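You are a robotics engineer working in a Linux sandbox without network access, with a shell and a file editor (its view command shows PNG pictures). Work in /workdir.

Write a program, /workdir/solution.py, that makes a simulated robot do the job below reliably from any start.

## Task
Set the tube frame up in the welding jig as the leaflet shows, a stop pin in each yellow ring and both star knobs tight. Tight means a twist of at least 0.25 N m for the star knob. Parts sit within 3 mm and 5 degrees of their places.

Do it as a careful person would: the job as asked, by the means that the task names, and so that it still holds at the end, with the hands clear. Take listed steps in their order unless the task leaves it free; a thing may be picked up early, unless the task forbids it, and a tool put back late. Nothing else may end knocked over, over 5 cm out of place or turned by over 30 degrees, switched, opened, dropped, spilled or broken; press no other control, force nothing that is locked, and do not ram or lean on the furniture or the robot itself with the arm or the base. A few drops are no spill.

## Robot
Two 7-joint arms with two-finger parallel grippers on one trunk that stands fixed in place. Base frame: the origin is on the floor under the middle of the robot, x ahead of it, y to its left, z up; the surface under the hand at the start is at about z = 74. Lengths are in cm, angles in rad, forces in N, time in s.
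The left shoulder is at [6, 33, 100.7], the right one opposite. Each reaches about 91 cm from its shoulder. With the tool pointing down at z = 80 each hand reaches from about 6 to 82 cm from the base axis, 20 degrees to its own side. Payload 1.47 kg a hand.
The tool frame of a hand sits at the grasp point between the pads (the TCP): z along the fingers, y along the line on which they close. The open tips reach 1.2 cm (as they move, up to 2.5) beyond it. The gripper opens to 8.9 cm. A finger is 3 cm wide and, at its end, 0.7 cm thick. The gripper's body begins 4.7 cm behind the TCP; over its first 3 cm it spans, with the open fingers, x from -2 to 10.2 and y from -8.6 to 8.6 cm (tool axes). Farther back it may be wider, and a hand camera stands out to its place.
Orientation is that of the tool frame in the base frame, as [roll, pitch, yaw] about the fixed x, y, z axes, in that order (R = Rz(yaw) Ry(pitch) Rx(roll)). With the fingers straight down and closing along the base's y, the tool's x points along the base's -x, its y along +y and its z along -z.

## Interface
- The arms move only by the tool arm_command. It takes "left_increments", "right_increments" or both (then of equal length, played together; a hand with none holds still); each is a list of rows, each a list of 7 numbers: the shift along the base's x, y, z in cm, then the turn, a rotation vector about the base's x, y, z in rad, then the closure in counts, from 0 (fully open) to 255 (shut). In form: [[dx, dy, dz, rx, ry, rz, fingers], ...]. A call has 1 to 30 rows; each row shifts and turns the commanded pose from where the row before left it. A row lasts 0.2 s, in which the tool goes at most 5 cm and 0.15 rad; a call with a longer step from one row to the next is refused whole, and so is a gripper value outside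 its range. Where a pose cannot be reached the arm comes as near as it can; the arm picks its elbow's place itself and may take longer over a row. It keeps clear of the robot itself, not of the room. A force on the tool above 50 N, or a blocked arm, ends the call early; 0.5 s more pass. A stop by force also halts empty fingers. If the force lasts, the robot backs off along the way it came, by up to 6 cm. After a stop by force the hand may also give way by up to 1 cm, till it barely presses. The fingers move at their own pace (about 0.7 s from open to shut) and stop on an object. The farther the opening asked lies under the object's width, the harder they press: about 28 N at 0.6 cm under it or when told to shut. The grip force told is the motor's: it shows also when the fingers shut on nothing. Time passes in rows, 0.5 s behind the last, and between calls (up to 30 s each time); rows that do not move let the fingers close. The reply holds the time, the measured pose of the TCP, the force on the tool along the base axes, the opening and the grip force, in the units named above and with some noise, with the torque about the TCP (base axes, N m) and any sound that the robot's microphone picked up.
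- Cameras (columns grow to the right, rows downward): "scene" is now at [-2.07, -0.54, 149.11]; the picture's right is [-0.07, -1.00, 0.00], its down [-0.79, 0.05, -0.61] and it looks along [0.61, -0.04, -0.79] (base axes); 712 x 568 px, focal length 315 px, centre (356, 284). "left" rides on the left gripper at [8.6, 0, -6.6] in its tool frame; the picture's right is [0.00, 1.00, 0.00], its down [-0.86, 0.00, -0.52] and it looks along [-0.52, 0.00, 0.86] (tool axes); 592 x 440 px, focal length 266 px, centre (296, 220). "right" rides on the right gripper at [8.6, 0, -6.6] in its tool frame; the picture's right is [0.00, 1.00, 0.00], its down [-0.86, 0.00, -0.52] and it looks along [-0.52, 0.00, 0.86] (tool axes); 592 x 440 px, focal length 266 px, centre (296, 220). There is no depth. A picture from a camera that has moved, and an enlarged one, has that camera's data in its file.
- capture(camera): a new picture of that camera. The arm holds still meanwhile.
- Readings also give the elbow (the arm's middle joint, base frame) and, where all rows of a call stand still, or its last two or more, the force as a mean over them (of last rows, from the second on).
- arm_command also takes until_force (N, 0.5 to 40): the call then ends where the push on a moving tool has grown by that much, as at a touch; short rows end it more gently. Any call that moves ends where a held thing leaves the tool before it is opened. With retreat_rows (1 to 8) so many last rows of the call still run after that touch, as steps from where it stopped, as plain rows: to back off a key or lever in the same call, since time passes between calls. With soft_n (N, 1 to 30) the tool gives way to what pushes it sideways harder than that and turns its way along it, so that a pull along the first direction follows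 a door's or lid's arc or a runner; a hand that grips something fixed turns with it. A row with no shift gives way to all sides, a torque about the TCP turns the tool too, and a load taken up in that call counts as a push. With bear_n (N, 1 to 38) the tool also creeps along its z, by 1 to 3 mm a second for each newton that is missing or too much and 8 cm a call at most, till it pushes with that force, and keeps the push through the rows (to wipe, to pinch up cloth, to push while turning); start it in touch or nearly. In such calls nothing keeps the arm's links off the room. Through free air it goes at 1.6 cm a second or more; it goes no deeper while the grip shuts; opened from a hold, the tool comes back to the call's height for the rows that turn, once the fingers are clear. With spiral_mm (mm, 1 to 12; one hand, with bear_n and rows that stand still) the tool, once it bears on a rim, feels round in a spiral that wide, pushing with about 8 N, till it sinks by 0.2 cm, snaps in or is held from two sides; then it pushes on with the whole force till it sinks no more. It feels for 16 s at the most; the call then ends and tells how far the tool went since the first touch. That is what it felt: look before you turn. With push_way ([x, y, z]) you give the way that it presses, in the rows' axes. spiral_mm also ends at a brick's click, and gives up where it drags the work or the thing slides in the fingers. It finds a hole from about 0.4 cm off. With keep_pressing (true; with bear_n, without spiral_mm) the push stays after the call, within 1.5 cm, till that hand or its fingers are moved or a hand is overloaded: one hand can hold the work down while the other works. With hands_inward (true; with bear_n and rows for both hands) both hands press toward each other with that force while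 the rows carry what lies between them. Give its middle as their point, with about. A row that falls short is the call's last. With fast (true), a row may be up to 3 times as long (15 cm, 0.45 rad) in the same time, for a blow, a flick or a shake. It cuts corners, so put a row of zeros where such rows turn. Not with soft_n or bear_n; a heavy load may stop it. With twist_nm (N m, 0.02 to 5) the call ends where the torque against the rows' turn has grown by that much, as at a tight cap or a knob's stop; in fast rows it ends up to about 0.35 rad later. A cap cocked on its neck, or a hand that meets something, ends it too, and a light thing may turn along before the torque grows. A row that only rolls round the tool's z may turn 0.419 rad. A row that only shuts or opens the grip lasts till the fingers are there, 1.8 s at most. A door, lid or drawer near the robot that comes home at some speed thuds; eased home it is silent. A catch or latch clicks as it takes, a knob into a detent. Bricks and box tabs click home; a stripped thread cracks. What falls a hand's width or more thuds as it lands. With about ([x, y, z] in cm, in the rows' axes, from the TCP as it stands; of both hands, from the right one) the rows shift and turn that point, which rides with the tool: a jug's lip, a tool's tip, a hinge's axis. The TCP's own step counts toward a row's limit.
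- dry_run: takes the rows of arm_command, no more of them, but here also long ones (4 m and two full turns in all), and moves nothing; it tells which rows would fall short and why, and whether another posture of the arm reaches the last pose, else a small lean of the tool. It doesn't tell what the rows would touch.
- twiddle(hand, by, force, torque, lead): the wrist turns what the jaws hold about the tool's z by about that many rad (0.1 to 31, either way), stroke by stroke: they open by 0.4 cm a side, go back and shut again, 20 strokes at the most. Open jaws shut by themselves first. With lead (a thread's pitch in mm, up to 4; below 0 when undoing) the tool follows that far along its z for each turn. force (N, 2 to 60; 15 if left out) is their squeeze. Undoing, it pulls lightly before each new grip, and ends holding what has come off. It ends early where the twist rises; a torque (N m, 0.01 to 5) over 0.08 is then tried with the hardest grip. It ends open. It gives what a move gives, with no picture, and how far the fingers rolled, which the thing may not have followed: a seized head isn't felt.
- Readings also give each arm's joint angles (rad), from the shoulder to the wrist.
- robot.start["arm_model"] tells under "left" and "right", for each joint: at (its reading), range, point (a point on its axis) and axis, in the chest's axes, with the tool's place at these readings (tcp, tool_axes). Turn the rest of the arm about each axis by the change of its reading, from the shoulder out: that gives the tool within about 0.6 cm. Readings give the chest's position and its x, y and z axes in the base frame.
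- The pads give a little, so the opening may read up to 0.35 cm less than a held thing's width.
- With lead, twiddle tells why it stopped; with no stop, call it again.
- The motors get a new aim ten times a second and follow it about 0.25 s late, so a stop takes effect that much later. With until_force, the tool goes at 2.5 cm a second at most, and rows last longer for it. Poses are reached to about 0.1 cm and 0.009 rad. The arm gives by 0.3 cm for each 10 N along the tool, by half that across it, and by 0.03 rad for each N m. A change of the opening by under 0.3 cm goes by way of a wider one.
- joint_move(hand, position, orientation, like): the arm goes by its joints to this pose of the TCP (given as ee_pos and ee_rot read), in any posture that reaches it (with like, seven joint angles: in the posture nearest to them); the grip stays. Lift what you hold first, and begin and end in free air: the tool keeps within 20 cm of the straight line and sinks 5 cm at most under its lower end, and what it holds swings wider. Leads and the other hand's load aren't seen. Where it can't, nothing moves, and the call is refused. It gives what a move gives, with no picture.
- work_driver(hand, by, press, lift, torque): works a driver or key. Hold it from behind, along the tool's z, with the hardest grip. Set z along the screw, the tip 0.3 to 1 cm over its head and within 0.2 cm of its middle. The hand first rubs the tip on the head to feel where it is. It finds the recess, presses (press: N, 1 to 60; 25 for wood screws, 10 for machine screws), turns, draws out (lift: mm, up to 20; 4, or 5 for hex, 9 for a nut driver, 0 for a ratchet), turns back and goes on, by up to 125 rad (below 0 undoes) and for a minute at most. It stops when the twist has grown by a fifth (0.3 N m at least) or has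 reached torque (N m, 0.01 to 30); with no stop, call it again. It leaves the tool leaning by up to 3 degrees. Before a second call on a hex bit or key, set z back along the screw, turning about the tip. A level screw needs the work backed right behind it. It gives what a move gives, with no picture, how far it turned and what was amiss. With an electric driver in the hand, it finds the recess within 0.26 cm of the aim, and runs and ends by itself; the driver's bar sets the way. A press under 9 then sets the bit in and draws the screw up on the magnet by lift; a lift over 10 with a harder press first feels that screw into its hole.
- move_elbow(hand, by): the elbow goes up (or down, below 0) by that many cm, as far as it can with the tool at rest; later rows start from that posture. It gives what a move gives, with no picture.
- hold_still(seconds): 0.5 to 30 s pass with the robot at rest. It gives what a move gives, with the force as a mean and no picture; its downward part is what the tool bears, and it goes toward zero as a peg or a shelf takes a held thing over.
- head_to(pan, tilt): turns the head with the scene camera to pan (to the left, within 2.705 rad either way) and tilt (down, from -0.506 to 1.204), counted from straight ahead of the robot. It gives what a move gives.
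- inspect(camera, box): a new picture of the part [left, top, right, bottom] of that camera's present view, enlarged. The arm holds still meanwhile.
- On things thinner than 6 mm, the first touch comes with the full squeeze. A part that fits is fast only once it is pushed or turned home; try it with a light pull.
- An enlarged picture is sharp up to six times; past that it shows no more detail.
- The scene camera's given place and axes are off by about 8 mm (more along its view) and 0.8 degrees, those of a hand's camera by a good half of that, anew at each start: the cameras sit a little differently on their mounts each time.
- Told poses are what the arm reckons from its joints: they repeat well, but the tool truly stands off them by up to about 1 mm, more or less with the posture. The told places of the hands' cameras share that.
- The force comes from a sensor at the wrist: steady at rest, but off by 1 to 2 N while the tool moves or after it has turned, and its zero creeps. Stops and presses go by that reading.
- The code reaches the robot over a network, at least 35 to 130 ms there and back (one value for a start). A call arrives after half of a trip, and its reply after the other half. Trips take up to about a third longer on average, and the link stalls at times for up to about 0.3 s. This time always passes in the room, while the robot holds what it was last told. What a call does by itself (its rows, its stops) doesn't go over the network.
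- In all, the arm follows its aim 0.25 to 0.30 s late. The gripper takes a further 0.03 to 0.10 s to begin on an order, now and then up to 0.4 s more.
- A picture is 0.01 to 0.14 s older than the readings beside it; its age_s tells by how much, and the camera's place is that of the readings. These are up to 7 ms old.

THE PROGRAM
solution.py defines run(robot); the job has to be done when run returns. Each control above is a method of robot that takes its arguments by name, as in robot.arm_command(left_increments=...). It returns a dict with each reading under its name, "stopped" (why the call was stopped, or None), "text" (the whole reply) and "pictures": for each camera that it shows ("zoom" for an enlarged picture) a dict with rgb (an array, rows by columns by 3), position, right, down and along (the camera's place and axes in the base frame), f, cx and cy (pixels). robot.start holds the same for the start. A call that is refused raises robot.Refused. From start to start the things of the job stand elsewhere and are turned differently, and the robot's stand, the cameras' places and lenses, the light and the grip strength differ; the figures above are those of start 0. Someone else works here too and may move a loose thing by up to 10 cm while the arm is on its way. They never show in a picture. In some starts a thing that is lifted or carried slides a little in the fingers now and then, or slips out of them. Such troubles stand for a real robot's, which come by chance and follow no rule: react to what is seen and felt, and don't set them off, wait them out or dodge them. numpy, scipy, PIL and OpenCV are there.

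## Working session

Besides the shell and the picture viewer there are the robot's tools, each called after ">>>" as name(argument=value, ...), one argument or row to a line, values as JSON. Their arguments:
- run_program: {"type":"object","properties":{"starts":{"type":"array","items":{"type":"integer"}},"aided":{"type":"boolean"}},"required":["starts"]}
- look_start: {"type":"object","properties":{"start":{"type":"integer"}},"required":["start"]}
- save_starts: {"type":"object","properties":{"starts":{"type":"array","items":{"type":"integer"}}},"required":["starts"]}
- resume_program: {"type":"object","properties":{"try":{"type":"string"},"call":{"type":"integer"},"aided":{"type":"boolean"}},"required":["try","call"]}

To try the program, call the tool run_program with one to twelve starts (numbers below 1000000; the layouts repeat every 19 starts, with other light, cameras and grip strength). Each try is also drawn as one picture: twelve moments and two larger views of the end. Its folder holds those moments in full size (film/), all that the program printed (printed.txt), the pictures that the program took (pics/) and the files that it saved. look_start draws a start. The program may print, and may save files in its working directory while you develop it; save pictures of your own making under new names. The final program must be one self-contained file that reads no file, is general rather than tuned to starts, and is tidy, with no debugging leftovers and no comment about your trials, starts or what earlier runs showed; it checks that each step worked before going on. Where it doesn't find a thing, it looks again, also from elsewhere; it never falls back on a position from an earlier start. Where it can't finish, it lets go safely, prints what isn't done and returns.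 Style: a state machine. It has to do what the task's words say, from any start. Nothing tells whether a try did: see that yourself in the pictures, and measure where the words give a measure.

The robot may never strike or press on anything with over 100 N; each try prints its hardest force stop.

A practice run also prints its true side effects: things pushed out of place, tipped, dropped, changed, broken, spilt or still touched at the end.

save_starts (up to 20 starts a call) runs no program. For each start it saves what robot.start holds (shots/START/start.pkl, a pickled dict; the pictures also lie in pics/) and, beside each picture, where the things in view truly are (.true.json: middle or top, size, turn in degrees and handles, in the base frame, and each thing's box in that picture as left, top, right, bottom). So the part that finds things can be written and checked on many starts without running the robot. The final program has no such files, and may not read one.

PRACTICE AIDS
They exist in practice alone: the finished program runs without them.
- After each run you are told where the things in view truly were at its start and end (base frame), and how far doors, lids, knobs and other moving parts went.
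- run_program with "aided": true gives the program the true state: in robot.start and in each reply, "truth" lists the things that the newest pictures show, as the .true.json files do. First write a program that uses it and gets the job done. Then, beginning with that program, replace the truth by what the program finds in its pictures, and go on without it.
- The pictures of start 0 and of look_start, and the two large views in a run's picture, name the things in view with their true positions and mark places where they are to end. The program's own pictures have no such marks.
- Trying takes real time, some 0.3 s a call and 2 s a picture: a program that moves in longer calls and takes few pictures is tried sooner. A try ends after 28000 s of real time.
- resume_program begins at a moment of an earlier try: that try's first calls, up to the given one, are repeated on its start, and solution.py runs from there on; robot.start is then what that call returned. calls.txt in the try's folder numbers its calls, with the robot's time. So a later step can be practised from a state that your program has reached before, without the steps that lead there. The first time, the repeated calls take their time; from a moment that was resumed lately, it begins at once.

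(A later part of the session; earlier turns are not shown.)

View /workdir/pics/m.png

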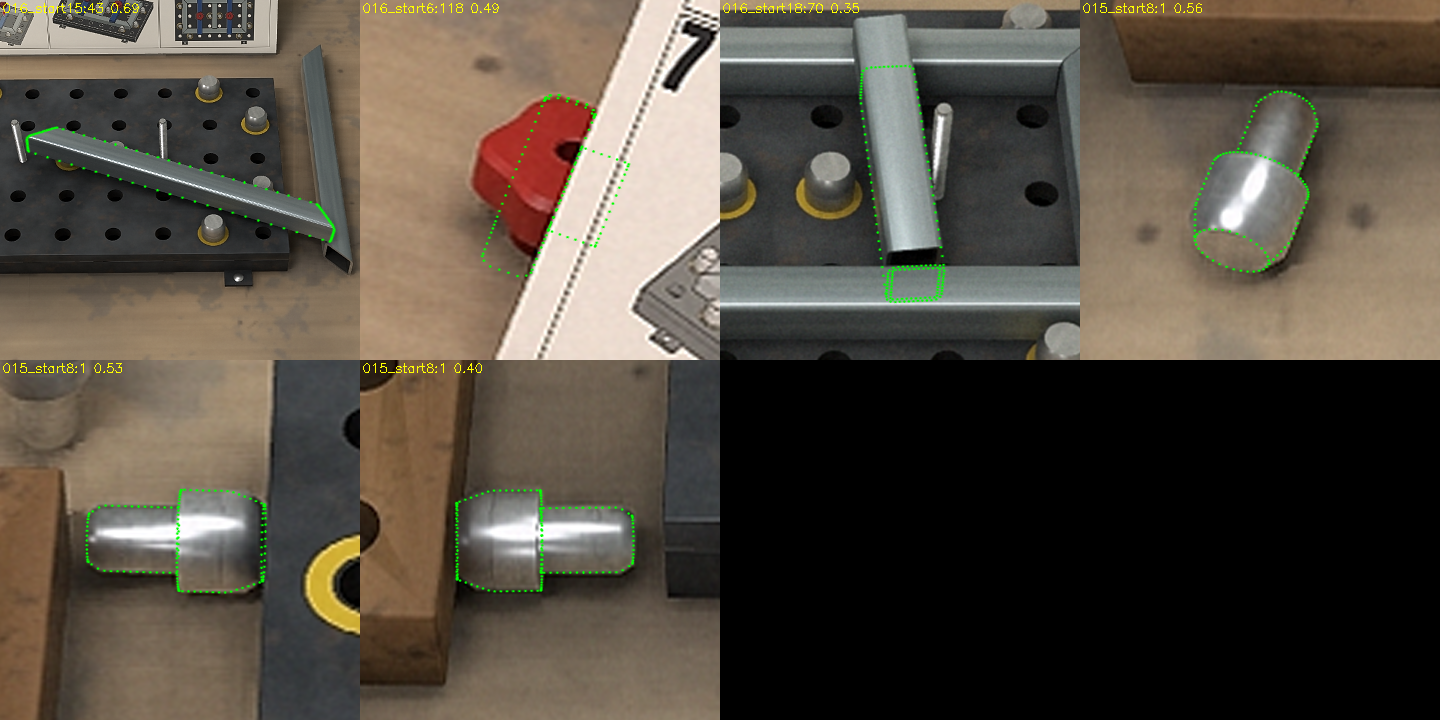

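```bash
cd /workdir && wc -l src/*.py dev/*.py && cat src/a_base.py src/b_shapes.py
```

```text
   203 src/a_base.py
   136 src/b_shapes.py
   229 src/c_view.py
    75 src/d_fit.py
   281 src/e_find.py
   180 src/f_hand.py
   227 src/g_plan.py
   227 src/h_arm.py
   540 src/i_job.py
    41 dev/base0.py
    25 dev/build.py
    56 dev/cal0.py
    91 dev/collect.py
    13 dev/ed.py
     7 dev/jig.py
    43 dev/lib.py
    32 dev/m2.py
    25 dev/meas.py
    20 dev/mont.py
     7 dev/sk.py
    11 dev/t.py
    21 dev/t_cal.py
    11 dev/t_col.py
    15 dev/t_find.py
    18 dev/t_mosaic.py
    27 dev/t_plan.py
    11 dev/t_sk.py
    15 dev/t_sv.py
    26 dev/t_wrist.py
    44 dev/tail.py
    19 dev/x_drop.py
     7 dev/x_keys.py
     2 dev/x_short.py
  2685 total
"""Set the tube frame up in the welding jig.

A state machine surveys the bench, then fetches and fits the parts in the
leaflet's order: stop pins, long tubes, short tubes, cross tube, clamp bars and
star knobs.  Everything is located by matching the outlines of its known shape
to the edges in the pictures.  Lengths are in cm and poses are 4 x 4 matrices.
"""

import contextlib
import itertools
from dataclasses import dataclass, replace
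from enum import Enum, auto
from functools import cached_property, lru_cache

import cv2
import numpy as np
from scipy.optimize import least_squares, linear_sum_assignment
from scipy.spatial import ConvexHull
from scipy.spatial.distance import cdist
from scipy.spatial.transform import Rotation

# --------------------------------------------------------------------------
# Geometry
# --------------------------------------------------------------------------

X, Y, Z = np.eye(3)


def unit(v):
    v = np.asarray(v, float)
    return v / np.maximum(np.linalg.norm(v, axis=-1, keepdims=True), 1e-9)


def wrap(angle, period=2 * np.pi):
    return (angle + period / 2) % period - period / 2


def heading(v):
    return np.arctan2(v[..., 1], v[..., 0])


def turn(rotvec):
    return cv2.Rodrigues(np.asarray(rotvec, float))[0]


def turn_between(a, b):
    """The shortest rotation that takes the unit vector a to b."""
    axis = np.cross(a, b)
    return turn(unit(axis) * np.arctan2(np.linalg.norm(axis), a @ b))


def rotvec_of(matrix):
    return Rotation.from_matrix(matrix).as_rotvec()


def pose_at(position, rotation=np.eye(3)):
    pose = np.eye(4)
    pose[:3, :3], pose[:3, 3] = rotation, position
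    return pose


def inverse(pose):
    back = pose[:3, :3].T
    return pose_at(-back @ pose[:3, 3], back)


def carry(pose, points):
    return np.asarray(points) @ pose[:3, :3].T + pose[:3, 3]


def shifted(pose, shift):
    return pose_at(pose[:3, 3] + shift, pose[:3, :3])


def nudged(pose, twist):
    """The pose shifted by twist[:3] and turned about its origin by twist[3:]."""
    return pose_at(pose[:3, 3] + twist[:3], turn(twist[3:]) @ pose[:3, :3])


def apart(a, b):
    return float(np.linalg.norm(a[:3, 3] - b[:3, 3]))


def angle_between(a, b):
    return float(np.linalg.norm(rotvec_of(b[:3, :3] @ a[:3, :3].T)))


def twist_between(a, b):
    return np.r_[b[:3, 3] - a[:3, 3], rotvec_of(b[:3, :3] @ a[:3, :3].T)]


def tool_axes(yaw, tilt=0.0):
    """Fingers down, camera toward yaw; tilt swings the tips the same way."""
    return turn(Z * yaw) @ turn(-Y * tilt) @ np.diag([1.0, -1.0, -1.0])


def freedoms(shifts=(), turns=()):
    """Twists along which a fit may move a pose, each as long as its range."""
    none = np.zeros(3)
    return np.array([np.r_[s, none] for s in shifts] + [np.r_[none, t] for t in turns])


def ring_of(radius, z, count=32, centre=(0.0, 0.0)):
    angles = np.arange(count) * 2 * np.pi / count
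    return np.c_[centre[0] + radius * np.cos(angles), centre[1] + radius * np.sin(angles), np.full(count, z)]


def lathe(profile, count=32, centre=(0.0, 0.0)):
    return np.array([ring_of(radius, z, count, centre) for z, radius in profile])


def block(xs, ys, zs):
    corners = [(xs[0], ys[0]), (xs[1], ys[0]), (xs[1], ys[1]), (xs[0], ys[1])]
    return np.array([[(x, y, z) for x, y in corners] for z in zs], float)


class Hull:
    """A convex solid, as the planes that bound it."""

    def __init__(self, planes, corners):
        self.planes, self.corners = planes, corners
        self.low, self.high = corners.min(0), corners.max(0)

    @classmethod
    def around(cls, points):
        points = np.reshape(points, (-1, 3))
        hull = ConvexHull(points)
        return cls(np.unique(hull.equations.round(4), axis=0), points[hull.vertices])

    def at(self, pose):
        return Hull(self.planes @ inverse(pose), carry(pose, self.corners))

    def distance(self, points):
        return (points @ self.planes[:, :3].T + self.planes[:, 3]).max(-1)

    def hides(self, eye, points, grow=-0.03):
        start = self.planes[:, :3] @ eye + self.planes[:, 3] - grow
        rate = (points - eye) @ self.planes[:, :3].T
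        cross = -start / np.where(abs(rate) < 1e-9, 1e-9, rate)
        enter = np.where(rate < 0, cross, 0).max(-1)
        leave = np.where(rate >= 0, cross, 1).min(-1)
        return enter < leave


class Shape:
    """A solid made of lofts (stacks of closed sections), with its edges sampled.

    marks are (closed curve, outward normal) pairs for holes and paint.
    """

    def __init__(self, lofts, step, marks=(), coarse=None):
        self.pieces = [Hull.around(loft) for loft in lofts]
        self.hulls = [Hull.around(loft) for loft in coarse] if coarse else self.pieces
        edges = [(*edge, i) for i, loft in enumerate(lofts) for edge in self.edges(loft)]
        for curve, normal in marks:
            edges += [(a, b, normal, normal, True, -1) for a, b in zip(curve, np.roll(curve, -1, 0))]
        rows = []
        for a, b, first, second, sharp, piece in edges:
            length = np.linalg.norm(b - a)
            count = int(np.clip(round(length / step), 1, 24))
            for along in (np.arange(count) + 0.5) / count:
                weight = min(length / count, 2 * step)
                rows.append((a + (b - a) * along, (b - a) / length, first, second, sharp, piece, weight))
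        (self.points, self.tangents, self.first, self.second,
         self.sharp, self.piece, self.weights) = map(np.array, zip(*rows))
        self.radius = np.linalg.norm(self.points, axis=1).max()

    @staticmethod
    def edges(loft):
        ahead = np.roll(loft, -1, 1)
        sides = unit(np.cross(ahead[1:] - loft[:-1], loft[1:] - ahead[:-1]))
        caps = [unit(np.cross(loft[k], ahead[k]).sum(0)) * sign for k, sign in ((0, -1), (-1, 1))]
        count = loft.shape[1]
        faces = np.concatenate([[[caps[0]] * count], sides, [[caps[1]] * count]])
        for k, j in itertools.product(range(len(loft)), range(count)):
            below, above = faces[k, j], faces[k + 1, j]
            yield loft[k, j], ahead[k, j], below, above, below @ above < 0.6
            if k + 1 < len(loft):
                before, after = sides[k, j - 1], sides[k, j]
                yield loft[k, j], loft[k + 1, j], before, after, before @ after < 0.6

    def outline(self, pose, eye):
        """Points, directions and weights of the edges that show from eye."""
        eye = carry(inverse(pose), eye)
        sight = unit(eye - self.points)
        first, second = (np.einsum("ij,ij->i", sight, normals) for normals in (self.first, self.second))
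        chosen = np.flatnonzero(((first > 0) != (second > 0)) | (self.sharp & (first > 0)))
        if len(self.pieces) > 1:
            for i, piece in enumerate(self.pieces):
                chosen = chosen[(self.piece[chosen] == i) | ~piece.hides(eye, self.points[chosen])]
        tangents, facing = self.tangents[chosen], np.minimum(first, second)[chosen]
        weights = self.weights[chosen] * np.sqrt(1.001 - np.einsum("ij,ij->i", tangents, sight[chosen]) ** 2)
        weights *= np.where(facing > 0, np.clip(facing / 0.15, 0.01, 1), 1)  # a face seen edge on is one line
        return carry(pose, self.points[chosen]), tangents @ pose[:3, :3].T, weights

    def solids(self, pose):
        return [hull.at(pose) for hull in self.hulls]

    def drop(self, rotation):
        """How far the lowest point lies under the origin."""
        return -min((piece.corners @ rotation[2]).min() for piece in self.pieces)



# --------------------------------------------------------------------------
# The things of the job.  Places are in the frame of the jig plate: origin in
# the middle of its top, x across it away from the robot, y along it.
# --------------------------------------------------------------------------

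TABLE = -3.25
TABLE_X, TABLE_Y = (-40.0, 41.5), (-62.5, 62.5)
RING_RADIUS = 1.57
STUD_HEIGHT = 5.6
RACK_HEIGHT = 2.9
TUBE = 2.5
BAR = 1.2
RINGS = np.array([(10, -12.5, 0), (10, 12.5, 0), (5, -17.5, 0), (5, 17.5, 0), (0, -2.5, 0),
                  (0, 2.5, 0), (-5, -17.5, 0), (-5, 17.5, 0), (-10, -12.5, 0), (-10, 12.5, 0)])
STUDS = [(0, -7.5), (0, 7.5)]
HOLES = [(x, y) for x in range(-10, 11, 5) for y in np.arange(-17.5, 18, 5) if (x, y) not in STUDS]
RACK_HOLES = [(4.8 * i, y) for i in range(-2, 3) for y in (-2.4, 2.4)]
SEAT = -0.1  # the plate's face, under the raised rings


def tube_shape(length, mitre):
    """A square tube along x; a mitred one has its long side toward -y."""
    def loft(half, corner, steps):
        section = np.array([(sy * (half - corner) + corner * np.cos(angle), sz * (half - corner) + corner * np.sin(angle))
                            for quarter, (sy, sz) in enumerate(((1, 1), (-1, 1), (-1, -1), (1, -1)))
                            for angle in (quarter + np.linspace(0, 1, steps)) * np.pi / 2])
        reach = length / 2 - mitre * (section[:, 0] + TUBE / 2)
        return np.array([np.c_[-reach, section], np.c_[reach, section]])
    mouths = zip(loft(TUBE / 2 - 0.2, 0, 1), unit([(-1, mitre, 0), (1, mitre, 0)]))
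    return Shape([loft(TUBE / 2, 0.33, 3)], 0.2, mouths, coarse=[loft(TUBE / 2, 0, 1)])


def knob_shape():
    """Five lobes, the first toward x, over a round hub; the origin is in the head."""
    def star(z, inset, count=60):
        angles = np.arange(count) * 2 * np.pi / count
        return ring_of(2.03 + 0.17 * np.cos(5 * angles) - inset, z, count)
    head = np.array([star(-0.6, 0.15), star(-0.45, 0), star(0.45, 0), star(0.6, 0.15)])
    hub = [(-1.75, 1.0), (-0.6, 1.0)]
    return Shape([head, lathe(hub)], 0.2, [(ring_of(0.52, 0.6, 16), Z), (ring_of(0.52, -1.75, 16), -Z)],
                 coarse=[np.array([star(-0.6, 0, 20), star(0.6, 0, 20)]), lathe(hub, 8)])


def pin_shape():
    head = [(0.0, 1.18), (1.15, 1.18), (1.95, 0.9)]
    shank = [(-2.15, 0.57), (-1.85, 0.76), (0.0, 0.76)]
    return Shape([lathe(head), lathe(shank)], 0.15, coarse=[lathe(head, 12), lathe([(-2.15, 0.78), (0, 0.78)], 8)])


def bar_shape():
    return Shape([block((-9.17, 9.17), (-1.22, 1.22), (-BAR / 2, BAR / 2))], 0.2,
                 [(ring_of(0.46, side * BAR / 2, 16), side * Z) for side in (1, -1)])


def easel(half):
    return np.r_[block((0, 19), (-half, half), [0]), block((16.2, 19), (-half, half), [25])]


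@dataclass(frozen=True, eq=False)
class Kind:
    """How a thing looks and lies, and for a part also where it goes."""

    name: str
    shape: Shape
    colour: tuple        # lowest and highest tones, counted from the bench top's
    spine: np.ndarray    # that colour shows at these points, raised by rise
    rise: float
    rests: list          # how it lies on level ground: rotation, and the yaw after which that repeats
    lodgings: list = ()  # how else it may come to lie among other things
    symmetries: tuple = (np.eye(3),)
    places: tuple = ()


def spine_along(axis, reach, middle=(0, 0, 0)):
    return middle + np.linspace(-reach, reach, 9)[:, None] * axis


def tipped(axis, *degrees, spin=0):
    return [(turn(axis * np.radians(angle)) @ turn(Z * np.radians(spin)), ROUND) for angle in degrees]


def places_at(height, *spots):
    return tuple(pose_at((x, y, height), turn(Z * np.pi / 2 * quarters)) for x, y, quarters in spots)


def spins(axis, count):
    return tuple(turn(axis * 2 * np.pi * k / count) for k in range(count))


def products(first, second):
    return tuple(a @ b for a in first for b in second)


FLAT, ON_SIDE, ON_END, OVER = np.eye(3), turn(X * np.pi / 2), turn(Y * np.pi / 2), turn(Y * np.pi)
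ROUND, HALF = 2 * np.pi, np.pi
STEEL = ((-0.55, -0.32, 0.14), (1.0, -0.165, 0.34))

PIN = Kind("stop pin", pin_shape(), ((-0.42, -0.22, 0.04), (1.0, -0.02, 0.3)), np.array([(0, 0, 0.95)]), 1.0,
           [(FLAT, 0), (OVER, 0)] + tipped(Y, 90, 78), tipped(Y, 15, 30, 42, 55, 66, 105, 120, 140, 160),
           spins(Z, 24), places_at(SEAT, *RINGS))
LONG = Kind("long tube", tube_shape(32.35, 1), STEEL, spine_along(X, 13), TUBE / 2,
            tipped(X, 0, 90, -90), tipped(X, 0, 90, -90, 45, -45),
            spins(Y, 2), places_at(SEAT + TUBE / 2, (7.5, 0, 1), (-7.5, 0, -1)))
SHORT = Kind("short tube", tube_shape(17.35, 1), STEEL, spine_along(X, 6), TUBE / 2,
             LONG.rests, LONG.lodgings,
             spins(Y, 2), places_at(SEAT + TUBE / 2, (0, 15, 2), (0, -15, 0)))
CROSS = Kind("cross tube", tube_shape(12.35, 0), STEEL, spine_along(X, 5), TUBE / 2,
             [(FLAT, HALF)], [(FLAT, HALF), (turn(X * np.pi / 4), HALF)],
             products(spins(X, 4), spins(Z, 2)), places_at(SEAT + TUBE / 2, (0, 0, 0)))
CLAMP = Kind("clamp bar", bar_shape(), ((-1.2, -1.0, 0.4), (0.6, -0.2, 1.2)), spine_along(X, 8, 0.8 * Y), BAR / 2,
             [(FLAT, HALF), (ON_SIDE.T, HALF)], [(FLAT, HALF), (ON_SIDE.T, HALF)] + tipped(X, -45),
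             products(spins(X, 2), spins(Z, 2)), places_at(SEAT + TUBE + BAR / 2, *((*stud, 0) for stud in STUDS)))
KNOB = Kind("star knob", knob_shape(), ((-1.5, 0.45, -0.3), (0.6, 3.0, 0.6)), ring_of(1.2, 0, 5), 0.4,
            [(FLAT, ROUND / 5), (OVER, ROUND / 5)] + tipped(Y, 55, 90, spin=180),
            tipped(Y, 18, 36, 72, 110, 135, 160, spin=180) + tipped(Y, 18, 36, 55, 72, 90, 110, 135, 160),
            spins(Z, 5), places_at(SEAT + TUBE + BAR + 1.75, *((*stud, 0) for stud in STUDS)))
ORDER = (PIN, LONG, SHORT, CROSS, CLAMP, KNOB)
SMALL, SLENDER = (PIN, KNOB), (LONG, SHORT, CROSS, CLAMP)

RACK = Kind("pin rack", Shape([block((-11.9, 11.9), (-4.7, 4.7), (-RACK_HEIGHT, 0))], 0.5,
                              [(ring_of(0.82, 0, 10, hole), Z) for hole in RACK_HOLES]),
            ((-0.6, 0.09, -0.35), (0.2, 0.3, -0.08)), spine_along(X, 10), 0.0, [(FLAT, HALF)])
LEAFLET = Kind("leaflet", Shape([easel(20.7)], 1.0, coarse=[easel(21.2)]),
               ((0.1, -0.16, 0.03), (1.2, -0.03, 0.3)), spine_along(Y, 19, (0.75, 0, 1.15)), 0.0, [(FLAT, HALF / 3)])

PLATE_FACE = Shape([], 0.3, [(ring_of(RING_RADIUS, 0, 24, ring), Z) for ring in RINGS]
                   + [(ring_of(0.82, SEAT, 12, hole), Z) for hole in HOLES if [*hole, 0] not in RINGS.tolist()])
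JIG = ([block((-12.5, 12.5), (-20, 20), (TABLE, SEAT))]
       + [lathe([(SEAT, 0.42), (STUD_HEIGHT, 0.42)], 8, stud) for stud in STUDS]
       + [block((-14.9, 14.9), (y - 1.4, y + 1.4), (TABLE, TABLE + 0.4)) for y in (-15, 15)])
BENDER = [block((19.8, 38.8), (39.6, 58.5), (TABLE, TABLE + 1.3)), lathe([(TABLE, 4.6), (6.8, 4.6)], 12, (29.4, 49.1)),
          *(lathe([(TABLE, 1.4), (7.7, 1.4)], 8, post) for post in ((22.6, 47.1), (27.4, 55.9)))]
ANVIL = [block((20.7, 39.1), (-57.4, -43.2), (TABLE, 10.8))]
WALLS = [block((TABLE_X[1] + 2, 70), (-90, 90), (TABLE, 120)), block((-60, 70), (-90, TABLE_Y[0] - 6), (TABLE, 120))]
BOLTED_DOWN = [Hull.around(loft) for loft in JIG + BENDER + ANVIL + WALLS]
```

```bash
cd /workdir && cat src/c_view.py src/d_fit.py
```

```text
# --------------------------------------------------------------------------
# Pictures
# --------------------------------------------------------------------------

GREY = (1 / 3, 1 / 3, 1 / 3)
ECHO = 0.25  # of a strong edge, this share is taken off the weaker ones beside it
DIRECTIONS = 12


class View:
    """A picture with its camera, whose told place is corrected by mount and carried into frame."""

    def __init__(self, picture, mount=np.zeros(6), frame=np.eye(4), screens=()):
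        left, _, right = np.linalg.svd([picture["right"], picture["down"], picture["along"]])
        told = left @ right
        self.picture, self.rgb, self.screens = picture, picture["rgb"], list(screens)
        self.eye = carry(frame, picture["position"] + mount[:3] @ told)
        self.axes = turn(mount[3:]) @ told @ frame[:3, :3].T
        self.f = picture["f"]
        self.centre = np.array([picture["cx"], picture["cy"]]) - 0.5
        self.size = np.array(self.rgb.shape[1::-1])

    def project(self, points):
        local = (points - self.eye) @ self.axes.T
        return local[..., :2] / np.maximum(local[..., 2:], 0.1) * self.f + self.centre

    def on_level(self, pixels, z):
        flat = (np.asarray(pixels, float) - self.centre) / self.f
        rays = flat @ self.axes[:2] + self.axes[2]
        return self.eye + rays * (z - self.eye[2]) / np.minimum(rays[..., 2:], -1e-3)

    def scale(self, points):
        """Pixels per cm at these points."""
        return self.f / np.maximum((points - self.eye) @ self.axes[2], 1.0)

    def box_around(self, points, margin):
        """The part of the picture, in its proportions, that holds the points with margin cm to spare."""
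        pixels, spare = self.project(points), margin * self.scale(points.mean(0))
        low, high = np.clip([pixels.min(0) - spare, pixels.max(0) + spare], 0, self.size)
        half = self.size / 2 * np.clip(max(*((high - low) / self.size), self.scale(points.mean(0)) / 36), 1 / 6, 1)
        middle = np.clip((low + high) / 2, half, self.size - half)
        return np.r_[middle - half, middle + half]

    def frames(self, points, border=3):
        pixels = self.project(points)
        return ((pixels > border) & (pixels < self.size - 1 - border)).all(-1)

    def shows(self, points, solids=()):
        """Which points are in the picture, behind neither robot nor solids."""
        seen = self.frames(points)
        points = points + 0.4 * unit(self.eye - points)
        low, high = np.vstack([points, self.eye]).min(0), np.vstack([points, self.eye]).max(0)
        for hull in [*self.screens, *solids]:
            if seen.any() and (hull.low < high).all() and (hull.high > low).all():
                seen[seen] = ~hull.hides(self.eye, points[seen], 0.12)
        return seen

    @staticmethod
    def sample(image, pixels):
        grid = pixels.reshape(-1, pixels.shape[-2], 2).astype(np.float32)
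        values = cv2.remap(image, grid, None, cv2.INTER_LINEAR, borderMode=cv2.BORDER_REPLICATE)
        return values.reshape(pixels.shape[:-1] + image.shape[2:])

    @cached_property
    def tones(self):
        """Log brightness, redness and blueness of every pixel."""
        image = cv2.GaussianBlur(np.add(self.rgb, 12, dtype=np.float32), (0, 0), 0.8)
        return cv2.transform(np.log(image, out=image), np.array([GREY, (1, -1, 0), (0, -1, 1)]))

    @cached_property
    def yellow(self):
        redness, blueness = self.tones[..., 1], self.tones[..., 2]
        return (blueness + 1.5 * np.maximum(redness - 0.15, 0) < -0.62) & (abs(redness - 0.1) < 0.3)

    @cached_property
    def contrast(self):
        """Brightness and two colour differences without their slow changes, in units of the grain."""
        image = cv2.transform(self.rgb.astype(np.float32), np.array([GREY, (1, 0, -1), (1, -2, 1)]))
        slow = cv2.GaussianBlur(image, (0, 0), 4.0)
        cv2.scaleAdd(slow, -0.8, cv2.GaussianBlur(image, (0, 0), 1.0, dst=image), dst=image)
        grain = np.median(abs(image[2::3, ::3] - image[:-2:3, ::3]), axis=(0, 1)) / 2
        return np.divide(image, np.maximum(grain, 0.1), out=image)

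    @cached_property
    def edge_maps(self):
        """The edges of the whole picture by direction, worked out in strips to spare memory."""
        maps = np.zeros((DIRECTIONS, *self.rgb.shape[:2]), np.uint8)
        for top in range(0, len(self.rgb), 200):
            lead = min(top, 6)
            maps[:, top:top + 200] = edges_by_direction(self.contrast[top - lead:top + 206])[:, lead:lead + 200]
        return maps

    def lookup(self, image, points, *layer):
        column, row = np.moveaxis(np.clip(self.project(points) + 0.5, 0, self.size - 1).astype(int), -1, 0)
        return image[(*layer, row, column)]

    def project_edges(self, points, tangents):
        """Pixels of the points, and unit normals of their edges in the picture."""
        pixels = self.project(points)
        return pixels, unit(self.project(points + 0.01 * tangents) - pixels)[:, ::-1] * (-1, 1)

    def edges_across(self, pixels, normals, reach, keep=6):
        """Offsets (pixels) and strengths (0 to 1) of the best edges on each normal."""
        steps = np.arange(-int(reach) - 2, int(reach) + 3)
        lanes = normals[:, None, None, ::-1] * (1, -1) * np.array([-2.0, 0, 2.0])[:, None, None]
        strip = self.sample(self.contrast, pixels[:, None, None] + lanes + normals[:, None, None] * steps[:, None])
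        across = np.linalg.norm((strip[:, :, 2:] - strip[:, :, :-2]).mean(1), axis=2) / 2
        along = np.linalg.norm(strip[:, 2, 2:-2] - strip[:, 0, 2:-2], axis=2) / 4
        before, here, after = across[:, :-2], across[:, 1:-1], across[:, 2:]
        echo = ECHO * cv2.dilate(here, np.ones((1, 13), np.uint8))
        strength = edge_strength(np.maximum(here - echo, 0), along) * ((here >= before) & (here > after))
        offset = steps[2:-2] + np.clip((after - before) / np.maximum(4 * here - 2 * (before + after), 1e-6), -0.5, 0.5)
        best = np.argsort(-strength, axis=1)[:, :keep]
        return np.take_along_axis(offset, best, 1), np.take_along_axis(strength, best, 1)


def edge_strength(across, along):
    return across ** 2 / (across ** 2 + 4 * along ** 2 + 9)


def edges_by_direction(image):
    """Strength (0 to 255) of the edges at and beside each pixel, for each direction of the normal."""
    dx, dy = (cv2.Sobel(image, cv2.CV_32F, *order, scale=0.125) for order in ((1, 0), (0, 1)))
    xx, xy, yy = (np.einsum("ijk,ijk->ij", a, b) for a, b in ((dx, dx), (dx, dy), (dy, dy)))
    maps = []
    for cos, sin, _ in ring_of(1.0, 0, 2 * DIRECTIONS)[:DIRECTIONS].astype(np.float32):
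        across = np.sqrt(abs(xx * cos * cos + xy * 2 * cos * sin + yy * sin * sin))
        along = 0.75 * np.sqrt(abs(xx + yy - across ** 2))
        across = np.maximum(across - ECHO * cv2.dilate(across, np.ones((9, 9), np.uint8)), 0)
        maps.append(cv2.dilate((255 * edge_strength(across, along)).astype(np.uint8), np.ones((3, 3), np.uint8)))
    return np.array(maps)


def fit_circle(points):
    flat = points[:, :2]
    x, y, k = np.linalg.lstsq(np.c_[2 * flat, np.ones(len(flat))], (flat ** 2).sum(1), rcond=None)[0]
    radius = np.sqrt(max(k + x * x + y * y, 0))
    return np.array([x, y]), radius, np.linalg.norm(flat - (x, y), axis=1).std()


def ring_pixels(view, z):
    """Where the middles of the whole yellow rings lie in the picture."""
    spokes = ring_of(1.0, 0, 48)
    radii = np.linspace(RING_RADIUS - 0.3, RING_RADIUS + 0.35, 40)
    found = []
    for contour in cv2.findContours(view.yellow.astype(np.uint8), cv2.RETR_EXTERNAL, cv2.CHAIN_APPROX_NONE)[0]:
        if len(contour) < 20:
            continue
        middle, radius, spread = fit_circle(view.on_level(contour[:, 0], z))
        if abs(radius - RING_RADIUS) > 0.35 or spread > 0.08:
            continue
        reach = radii * (radius + 0.03) / RING_RADIUS
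        rays = np.r_[middle, z] + spokes[:, None] * reach[:, None]
        if not view.frames(rays, 0).all():
            continue
        red = view.sample(view.rgb[..., 0].astype(np.float32), view.project(rays))
        inner, outer = red[:, :4].mean(1, keepdims=True), red[:, -4:].mean(1, keepdims=True)
        rim = reach[0] + ((red - outer) / np.maximum(inner - outer, 1)).mean(1) * np.ptp(reach)
        middle, _, spread = fit_circle(middle + spokes[:, :2] * rim[:, None])
        if spread < 0.03:
            found.append(view.project(np.r_[middle, z]))
    return np.reshape(found, (-1, 2))


def match_rings(points):
    """The plate pose that puts its rings on most of these points, or None."""
    best, best_score = None, 4.0
    for (a, b), (i, j) in itertools.product(itertools.combinations(points, 2), itertools.permutations(RINGS, 2)):
        span = np.linalg.norm(j - i)
        yaw = wrap(heading(b - a) - heading(j - i))
        if span > 15 and abs(np.linalg.norm(b - a) / span - 1) < 0.06 and abs(yaw) <= np.pi / 2:
            rotation = turn(Z * yaw)
            pose = pose_at((a + b - rotation @ (i + j)) / 2, rotation)
            misses = np.linalg.norm(carry(pose, RINGS)[:, None] - points, axis=2).min(1)
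            score = np.exp(-(misses / 1.5) ** 2).sum()
            if score > best_score:
                best, best_score = pose, score
    return best


def find_plate(views, z):
    """The plate's pose from the rings that these views show on level z, or None."""
    points = []
    for view in views:
        for point in view.on_level(ring_pixels(view, z), z):
            if all(np.linalg.norm(point - other) > 2.5 for other in points):
                points.append(point)
    return match_rings(np.array(points)) if len(points) > 4 else None


def calibrate(pictures, plate, slack):
    """Fit a camera's mount, and the plate's pose within slack cm, to the rings; None if they don't agree."""
    z = plate[2, 3]
    views = [View(picture) for picture in pictures]
    seeming = find_plate(views, z)
    if seeming is None:
        return None
    sightings = []
    for view in views:
        pixels = ring_pixels(view, z)
        gaps = np.linalg.norm(view.on_level(pixels, z)[:, None] - carry(seeming, RINGS), axis=2)
        close = gaps.min(1) < 2.4
        sightings.append((view.picture, pixels[close], RINGS[gaps.argmin(1)[close]]))

    def moved(x):
        return nudged(plate, np.r_[x[6:9], 0, 0, x[9]])

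    def misses(x):
        seen = [(View(p, x[:6]).project(carry(moved(x), rings)) - pixels).ravel() for p, pixels, rings in sightings]
        return np.concatenate(seen + [0.2 * x / [0.8, 0.8, 1.5, 0.012, 0.012, 0.012, slack, slack, slack, slack / 20]])

    result = least_squares(misses, np.zeros(10), loss="soft_l1", f_scale=0.6, x_scale="jac")
    trace("calibrate", len(result.fun) // 2 - 5, result.x, np.sqrt(np.mean(result.fun[:-10] ** 2)), moved(result.x)[:3, 3], np.degrees(heading(moved(result.x)[:3, 0])))
    return (result.x[:6], moved(result.x)) if np.median(abs(result.fun)) < 1.0 else None


def stitched(tiles):
    """One picture from enlarged parts of the same view."""
    f = np.median([tile["f"] for tile in tiles])
    zooms = [f / tile["f"] for tile in tiles]
    lows = np.array([-zoom * np.array([t["cx"], t["cy"]]) for t, zoom in zip(tiles, zooms)])
    highs = lows + [zoom * np.array(t["rgb"].shape[1::-1]) for t, zoom in zip(tiles, zooms)]
    origin = lows.min(0)
    width, height = (highs.max(0) - origin).astype(int)
    rgb = np.zeros((height, width, 3), np.uint8)
    for tile, zoom, low in zip(tiles, zooms, lows):
        warp = np.c_[zoom * np.eye(2), low - origin + (zoom - 1) / 2]
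        cv2.warpAffine(tile["rgb"], warp, (width, height), rgb, cv2.INTER_CUBIC, cv2.BORDER_TRANSPARENT)
    return dict(tiles[0], rgb=rgb, f=f, cx=-origin[0], cy=-origin[1])

# --------------------------------------------------------------------------
# Matching outlines to pictures
# --------------------------------------------------------------------------

EDGE_WIDTH = 0.045  # how far an edge may lie off the outline and still count in full


@dataclass
class Match:
    pose: np.ndarray
    support: float = 0.0  # share of the visible outline that lies on edges
    seen: float = 0.0     # share of the outline that is visible, summed over views
    ends: float = 0.0     # of a long thing, the support of the worse end

    def beats(self, support):
        return self.support > support and self.ends > 0.6 * support


def edge_evidence(shape, pose, views, moves, solids, span):
    """Edges near the outline: how they move with the pose, offsets, strengths, widths, weights and ends."""
    rows, seen = [], 0.0
    for view in views:
        points, tangents, weights = shape.outline(pose, view.eye)
        shown = view.shows(points, solids)
        if shown.sum() < 6:
            continue
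        seen += weights[shown].sum() / weights.sum()
        points, tangents, weights = points[shown], tangents[shown], weights[shown]
        pixels, normals = view.project_edges(points, tangents)
        motion = moves[:, None, :3] + np.cross(moves[:, None, 3:], points - pose[:3, 3])
        rates = 100 * ((view.project(points + 0.01 * motion) - pixels) * normals).sum(2).T
        scale = view.scale(points)[:, None]
        reach = min(span * np.linalg.norm(rates, axis=1).max() + 0.15 * scale.max() + 3, 150)
        offsets, strengths = view.edges_across(pixels, normals, reach)
        lengthwise = (points - pose[:3, 3]) @ pose[:3, 0]
        ends = np.sign(lengthwise) * (abs(lengthwise) > 3) * (abs(tangents @ pose[:3, 0]) < 0.95)
        rows.append((rates / scale, offsets / scale, strengths, np.hypot(EDGE_WIDTH, 0.7 / scale), weights, ends))
    return [np.concatenate(column) for column in zip(*rows)], seen


def fit(shape, pose, views, moves, solids=(), stiffness=0.02):
    """Move the pose along the twists in moves till its outline lies on edges."""
    random = np.random.default_rng(0)
    amounts = np.zeros(len(moves))
    for span, count in ((1.0, 400), (0.25, 60), (0.0, 1)):
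        evidence, seen = edge_evidence(shape, nudged(pose, amounts @ moves), views, moves, solids, span)
        if not evidence:
            return Match(pose)
        rates, offsets, strengths, width, weights, ends = evidence
        weights = weights / weights.sum()

        def judge(steps, blur):
            misses = offsets - (steps @ rates.T)[..., None]
            agreement = strengths / (1 + misses ** 2 / (3 * (width ** 2 + blur ** 2))) ** 2
            nearest = agreement.argmax(2)[..., None]
            agreement, misses = (np.take_along_axis(a, nearest, 2)[..., 0] for a in (agreement, misses))
            return agreement @ weights - stiffness * ((amounts + steps) ** 2).sum(1), agreement, misses

        blur = 0.15 * span * np.sqrt(weights @ (rates ** 2).sum(1))
        steps = random.uniform(-span, span, (count, len(moves))) * np.linspace(0, 1, count)[:, None] ** 0.3
        steps = steps[np.argsort(-judge(steps, blur)[0])[:16]]
        for _ in range(8):
            _, agreement, misses = judge(steps, blur)
            pull = weights * agreement * 2 / (3 * (width[:, 0] ** 2 + blur ** 2) + misses ** 2)
            curvature = (rates.T * pull[:, None]) @ rates + stiffness * np.eye(len(moves))
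            slope = (pull * misses) @ rates - stiffness * (amounts + steps)
            steps = steps + np.linalg.solve(curvature, slope[..., None])[..., 0]
            blur *= 0.65
        scores, agreement, _ = judge(steps, 0.0)
        amounts, agreement = amounts + steps[scores.argmax()], agreement[scores.argmax()]
    support = agreement @ weights
    at_ends = np.array([weights * (ends == end) for end in (-1, 1)])
    worse_end = ((at_ends @ agreement + 0.02 * support) / (at_ends.sum(1) + 0.03)).min()
    return Match(nudged(pose, amounts @ moves), support, seen, worse_end)
```

```bash
cd /workdir && cat src/e_find.py
```

```text
# --------------------------------------------------------------------------
# Finding things
# --------------------------------------------------------------------------

PLACE_TOLERANCE = 0.24
ANGLE_TOLERANCE = 0.06
POSSIBLE, LIKELY, SURE = 0.33, 0.4, 0.5  # what a match's support says


@dataclass(eq=False)
class Thing:
    kind: Kind
    pose: np.ndarray
    support: float = 1.0
    sight: tuple = (0, 0, 1)  # toward the camera that found it
    tight: bool = False

    def nearest_alike(self, pose):
        """That pose, turned in the way that needs the least turning from this one and looks the same."""
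        if self.kind in SMALL:
            return pose_at(pose[:3, 3], turn_between(self.pose[:3, 2], pose[:3, 2]) @ self.pose[:3, :3])
        alike = [pose @ pose_at(0, symmetry) for symmetry in self.kind.symmetries]
        return min(alike, key=lambda other: angle_between(self.pose, other))

    def sits_at(self, place):
        off = self.pose[:3, 3] - place[:3, 3]
        if self.kind is KNOB:
            return np.hypot(*off[:2]) < 0.4 and -0.4 < off[2] < 1.3 and self.pose[2, 2] > 0.98
        slant = np.arccos(min(self.pose[2, 2], 1)) if self.kind is PIN else angle_between(self.pose, self.nearest_alike(place))
        return np.linalg.norm(off) < PLACE_TOLERANCE and slant < ANGLE_TOLERANCE

    @property
    def placed(self):
        return any(map(self.sits_at, self.kind.places))

    @property
    def nearest_place(self):
        return min(self.kind.places, key=lambda place: apart(place, self.pose))

    @property
    def solids(self):
        return self.kind.shape.solids(self.pose)

    def holds_any(self, points):
        return any((hull.distance(points) < 0).any() for hull in self.solids)


def on_bench(points, margin):
    low, high = np.transpose([TABLE_X, TABLE_Y])
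    return ((points[..., :2] > low + margin) & (points[..., :2] < high - margin)).all(-1)


def solids_of(things):
    return BOLTED_DOWN + [hull for thing in things for hull in thing.solids]


class Terrain:
    """The height of whatever stands on the bench, as a map."""

    CELL = 0.125
    CORNER = np.array([-50.0, -80.0])
    SIZE = np.array([840, 1280])

    def __init__(self, solids):
        self.maps = {0: np.full(self.SIZE, TABLE, np.float32)}
        for hull in solids:
            low, high = self.cell(hull.low), self.cell(hull.high) + 1
            spots = np.moveaxis(np.mgrid[low[0]:high[0], low[1]:high[1]], 0, -1) * self.CELL + self.CORNER
            outline = np.zeros(high - low, np.uint8)
            corners = ((hull.corners[:, :2] - self.CORNER) / self.CELL - low)[:, ::-1]
            cv2.fillConvexPoly(outline, cv2.convexHull(corners.round().astype(np.int32)), 1)
            roof = hull.planes[hull.planes[:, 2] > 0.05]
            top = np.minimum(((spots @ roof[:, :2].T + roof[:, 3]) / -roof[:, 2]).min(2), hull.high[2])
            patch = self.maps[0][low[0]:high[0], low[1]:high[1]]
            np.maximum(patch, np.where(outline, top, TABLE), out=patch)

    def cell(self, points):
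        return np.clip((points[..., :2] - self.CORNER) / self.CELL + 0.5, 0, self.SIZE - 1).astype(int)

    def height(self, points, margin=0.0):
        """The greatest height within margin of each point."""
        cells = round(margin / self.CELL)
        if cells not in self.maps:
            known = max(k for k in self.maps if k < cells)
            disc = cv2.getStructuringElement(cv2.MORPH_ELLIPSE, (2 * (cells - known) + 1,) * 2)
            self.maps[cells] = cv2.dilate(self.maps[known], disc)
        return self.maps[cells][tuple(np.moveaxis(self.cell(points), -1, 0))]


def on_edges(view, shape, rotation, spots, count):
    """How well count points of the outline lie on edges, with the shape at each of the spots."""
    middle = spots.mean(0)
    points, tangents, weights = shape.outline(pose_at(middle, rotation), view.eye)
    chosen = np.searchsorted(weights.cumsum(), (np.arange(count) + 0.5) / count * weights.sum())
    normals = view.project_edges(points[chosen], tangents[chosen])[1]
    layers = np.round(heading(normals) / np.pi * DIRECTIONS).astype(int) % DIRECTIONS
    return view.lookup(view.edge_maps, spots[:, None] + (points[chosen] - middle), layers).mean(1) / 255


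def lies_square(kind, pose):
    """Whether the thing rests on a flat face, so that only its place and yaw are open."""
    upright = abs(pose[2, :3]) > 0.9995
    return upright[2] if kind in SMALL else upright.any()


def resting_moves(kind, pose, span):
    spin = min(span / kind.shape.radius, 0.35)
    if lies_square(kind, pose):
        return freedoms([span * X, span * Y], [] if kind is PIN else [spin * Z])
    return free_moves(kind, pose, span)


def free_moves(kind, pose, span):
    spin = min(span / kind.shape.radius, 0.35)
    if kind in SMALL:
        return freedoms(span * np.diag([1, 1, 0.6]), spin * pose[:3, :2 if kind is PIN else 3].T)
    return freedoms(span * np.diag([1, 1, 0.6]), pose[:3, :3].T * [[min(span / 3, 0.3)], [spin], [spin]])


def merit(kind, match):
    """A match's support, less for a pose that has a poor end, is half hidden or had more ways to fit."""
    support = (match.support + match.ends) / 2 if kind in SLENDER else match.support
    return support * min(1.0, 0.55 + 0.75 * match.seen) - (0 if lies_square(kind, match.pose) else 0.05)


def is_clear(kind, pose, terrain, sinking):
    """Whether the thing lies no deeper in others than that."""
    core = carry(pose, 0.8 * kind.shape.points[::5])
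    return np.mean(core[:, 2] < terrain.height(core) - sinking) < 0.03


def bridging(kind, pose, eye, terrain):
    """A tube's or bar's pose, moved along the lines of sight till it lies across what is under it."""
    along = np.linspace(-1, 1, 41)
    axis = carry(pose, np.outer(along * (kind.shape.radius - 1), X))
    rays, steps = unit(eye - axis), np.arange(-9, 12, 0.2)
    points = axis[:, None] + rays[:, None] * steps[:, None]
    needs = steps[(points[..., 2] - kind.shape.drop(pose[:3, :3]) > terrain.height(points, 0.5)).argmax(1)]
    slopes = np.linspace(-0.6, 0.6, 121) * kind.shape.radius
    lifts = (needs - np.outer(slopes, along)).max(1)
    best = (lifts + 0.01 * abs(slopes)).argmin()
    axis += rays * (lifts[best] + slopes[best] * along)[:, None]
    return pose_at(axis.mean(0), turn_between(pose[:3, 0], unit(axis[-1] - axis[0])) @ pose[:3, :3])


def knob_on_stud(place, views, solids):
    """The best match of a knob at any spin and any height on the stud of that place."""
    moves = freedoms([0.1 * X, 0.1 * Y, 0.5 * Z], [0.2 * Z])
    starts = [nudged(place, np.r_[height * Z, spin * Z]) for height in (0.1, 0.8) for spin in np.arange(5) * ROUND / 25]
    return max((fit(KNOB.shape, start, views, moves, solids) for start in starts), key=lambda match: match.support)


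def still_shows(part, view, solids):
    """Whether a part that was in its place is still about there; a clear change of its pose is noted."""
    if part.kind is PIN:
        ring = part.pose[:3, 3] * (1, 1, 0) + ring_of(1.2, 0)
        return view.lookup(view.yellow, ring[part.solids[0].hides(view.eye, ring, -0.2)]).mean() < 0.5
    shape, moves = part.kind.shape, resting_moves(part.kind, part.pose, 0.3)
    match = fit(shape, part.pose, [view], moves, solids)
    if part.kind in SLENDER and not match.beats(SURE):
        moved = fit(shape, part.pose, [view], np.r_[3 * moves, freedoms([3 * part.pose[:3, 0]])], solids)
        match = moved if moved.ends > max(match.ends + 0.2, 0.45) else match
    if match.beats(SURE) and (apart(match.pose, part.pose) > 0.4 or angle_between(match.pose, part.pose) > 0.03):
        part.pose = match.pose
    return match.seen < 0.25 or match.support > 0.3


def crown_of(kind, rotation):
    return kind.spine @ rotation.T + Z * kind.rise


class Search:
    """Finds things in one view; what has been found is not found again."""

    def __init__(self, view, known, phantoms=()):
        self.view, self.phantoms, self.things = view, phantoms, []
        bench = np.mgrid[TABLE_X[0]:TABLE_X[1], TABLE_Y[0]:TABLE_Y[1], TABLE:TABLE + 1].reshape(3, -1).T
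        tones = view.lookup(view.tones, bench[view.shows(bench, solids_of(known))])
        self.wood = np.median(tones, 0) if len(tones) else np.zeros(3)
        self.unclaimed = np.ones(view.rgb.shape[:2], np.uint8)
        for thing in known:
            self.claim(thing)

    def claim(self, thing):
        self.things.append(thing)
        for hull in thing.solids if thing.kind in ORDER else []:
            outline = cv2.convexHull(np.clip(self.view.project(hull.corners), -2e4, 2e4).astype(np.int32))
            cv2.fillConvexPoly(self.unclaimed, outline, 0)

    def find(self, counts):
        """The best matches, of each kind so many at the most; odd poses are tried where the usual ones fall short."""
        candidates, missing, first_new = [], dict(counts), len(self.things)
        for matcher, kind in itertools.product((self.usual_matches, self.odd_matches), counts):
            if missing[kind]:
                solids = solids_of(self.things)
                coloured = cv2.inRange(self.view.tones, *(self.wood + kind.colour)) & self.unclaimed
                for match in matcher(kind, 10 + 14 * missing[kind], coloured, Terrain(solids), solids):
                    thing = Thing(kind, match.pose, merit(kind, match), unit(self.view.eye - match.pose[:3, 3]))
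                    thing.support += 0.1 * thing.placed
                    candidates.append(thing)
                self.accept(candidates, missing, SURE)
        self.accept(candidates, missing, POSSIBLE)
        return self.things[first_new:]

    def accept(self, candidates, missing, needed):
        for thing in sorted(candidates, key=lambda thing: -thing.support):
            if missing[thing.kind] and thing.support > needed and self.is_new(thing):
                missing[thing.kind] -= 1
                self.claim(thing)

    def is_new(self, thing):
        crown = thing.pose[:3, 3] + crown_of(thing.kind, thing.pose[:3, :3])
        in_sight = self.view.lookup(self.unclaimed, crown) & self.view.shows(crown, solids_of(self.things))
        return in_sight.mean() > 0.6 and not any(
            t.kind is thing.kind and apart(t.pose, thing.pose) < 0.6
            and angle_between(t.pose, t.nearest_alike(thing.pose)) < 0.25 for t in self.phantoms)

    def usual_matches(self, kind, count, coloured, terrain, solids):
        """Matches on level ground, in holes, on studs and in the kind's own places."""
        view, seats = self.view, kind.places
        if kind is PIN:
            seats = [pose_at((*hole, SEAT)) for hole in HOLES]
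            seats += [t.pose @ pose_at((*hole, 0)) for t in self.things if t.kind is RACK for hole in RACK_HOLES]
        if kind is CLAMP:
            seats = [nudged(seat, np.r_[0 * Z, spin * Z]) for seat in seats for spin in np.arange(-10, 11) * 0.06]
        seats = [seat for seat in seats if view.lookup(coloured, carry(seat, crown_of(kind, FLAT))).mean() > 0.5]
        guesses = self.guesses(kind, kind.rests, coloured, terrain, solids)
        poses = list(itertools.islice((pose for pose in guesses if is_clear(kind, pose, terrain, 0.3)), count))
        if kind is KNOB:
            yield from (knob_on_stud(seat, [view], solids) for seat in seats)
        for pose in poses + seats:
            yield fit(kind.shape, pose, [view], resting_moves(kind, pose, 0.4), solids)

    def odd_matches(self, kind, count, coloured, terrain, solids):
        """Matches that lean on other things, stick in holes or lie across them."""
        for pose in itertools.islice(self.guesses(kind, kind.lodgings, coloured, terrain, solids), 3 * count):
            if kind not in SMALL:
                pose = bridging(kind, pose, self.view.eye, terrain)
                loosely = np.r_[free_moves(kind, pose, 0.4), freedoms([2.5 * pose[:3, 0]], [0.35 * pose[:3, 0]])]
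                pose = fit(kind.shape, pose, [self.view], loosely, solids).pose
            if is_clear(kind, pose, terrain, 0.6):
                yield fit(kind.shape, pose, [self.view], free_moves(kind, pose, 0.4), solids)

    def guesses(self, kind, rests, coloured, terrain, solids):
        """Distinct poses with the kind's colour on top and edges round them, the best first."""
        floor = np.mgrid[TABLE_X[0]:TABLE_X[1] - 5:0.25, TABLE_Y[0]:TABLE_Y[1]:0.25, 0:1].reshape(3, -1).T
        floor[:, 2] = terrain.height(floor)
        floor = floor[(floor[:, 2] < 4) & (terrain.height(floor, 0.5) < floor[:, 2] + 0.5)]
        nearby = cv2.dilate(coloured, np.ones((25, 25), np.uint8))
        ranked = []
        for index, (rest, period) in enumerate(rests):
            spots = floor + Z * kind.shape.drop(rest)
            top = Z * crown_of(kind, rest)[:, 2].mean()
            spots = spots[self.view.lookup(nearby, spots + top) > 0]
            spots = spots[self.view.shows(spots + top, solids)]
            ranked += [(score, (index, yaw // 1.2), pose)
                       for score, yaw, pose in self.sweep(kind, rest, period, spots, coloured)]
        given = {}
        for _, family, pose in sorted(ranked, key=lambda entry: -entry[0]):
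            if all(apart(pose, other) > 1.2 for other in given.setdefault(family, [])):
                given[family].append(pose)
                yield pose

    def sweep(self, kind, rest, period, spots, coloured):
        view = self.view
        patches = (spots[:, :2] // 16) @ (1, 100)
        for patch in np.unique(patches):
            near = spots[patches == patch]
            for yaw in np.arange(-period / 2, period / 2 + 1e-6, 0.5 / kind.shape.radius):
                rotation = turn(Z * yaw) @ rest
                crown = crown_of(kind, rotation)
                left = near[view.lookup(coloured, near + crown[0]) > 0]
                left = left[view.lookup(coloured, left[:, None] + crown).mean(1) > 0.7]
                if len(left):
                    left = left[np.argsort(-on_edges(view, kind.shape, rotation, left, 20))[:60]]
                    scores = on_edges(view, kind.shape, rotation, left, 80)
                    while scores.max() > 0.3:
                        best = left[scores.argmax()]
                        yield scores.max(), yaw, pose_at(best, rotation)
                        scores[np.linalg.norm(left - best, axis=1) < 1.0] = 0
```

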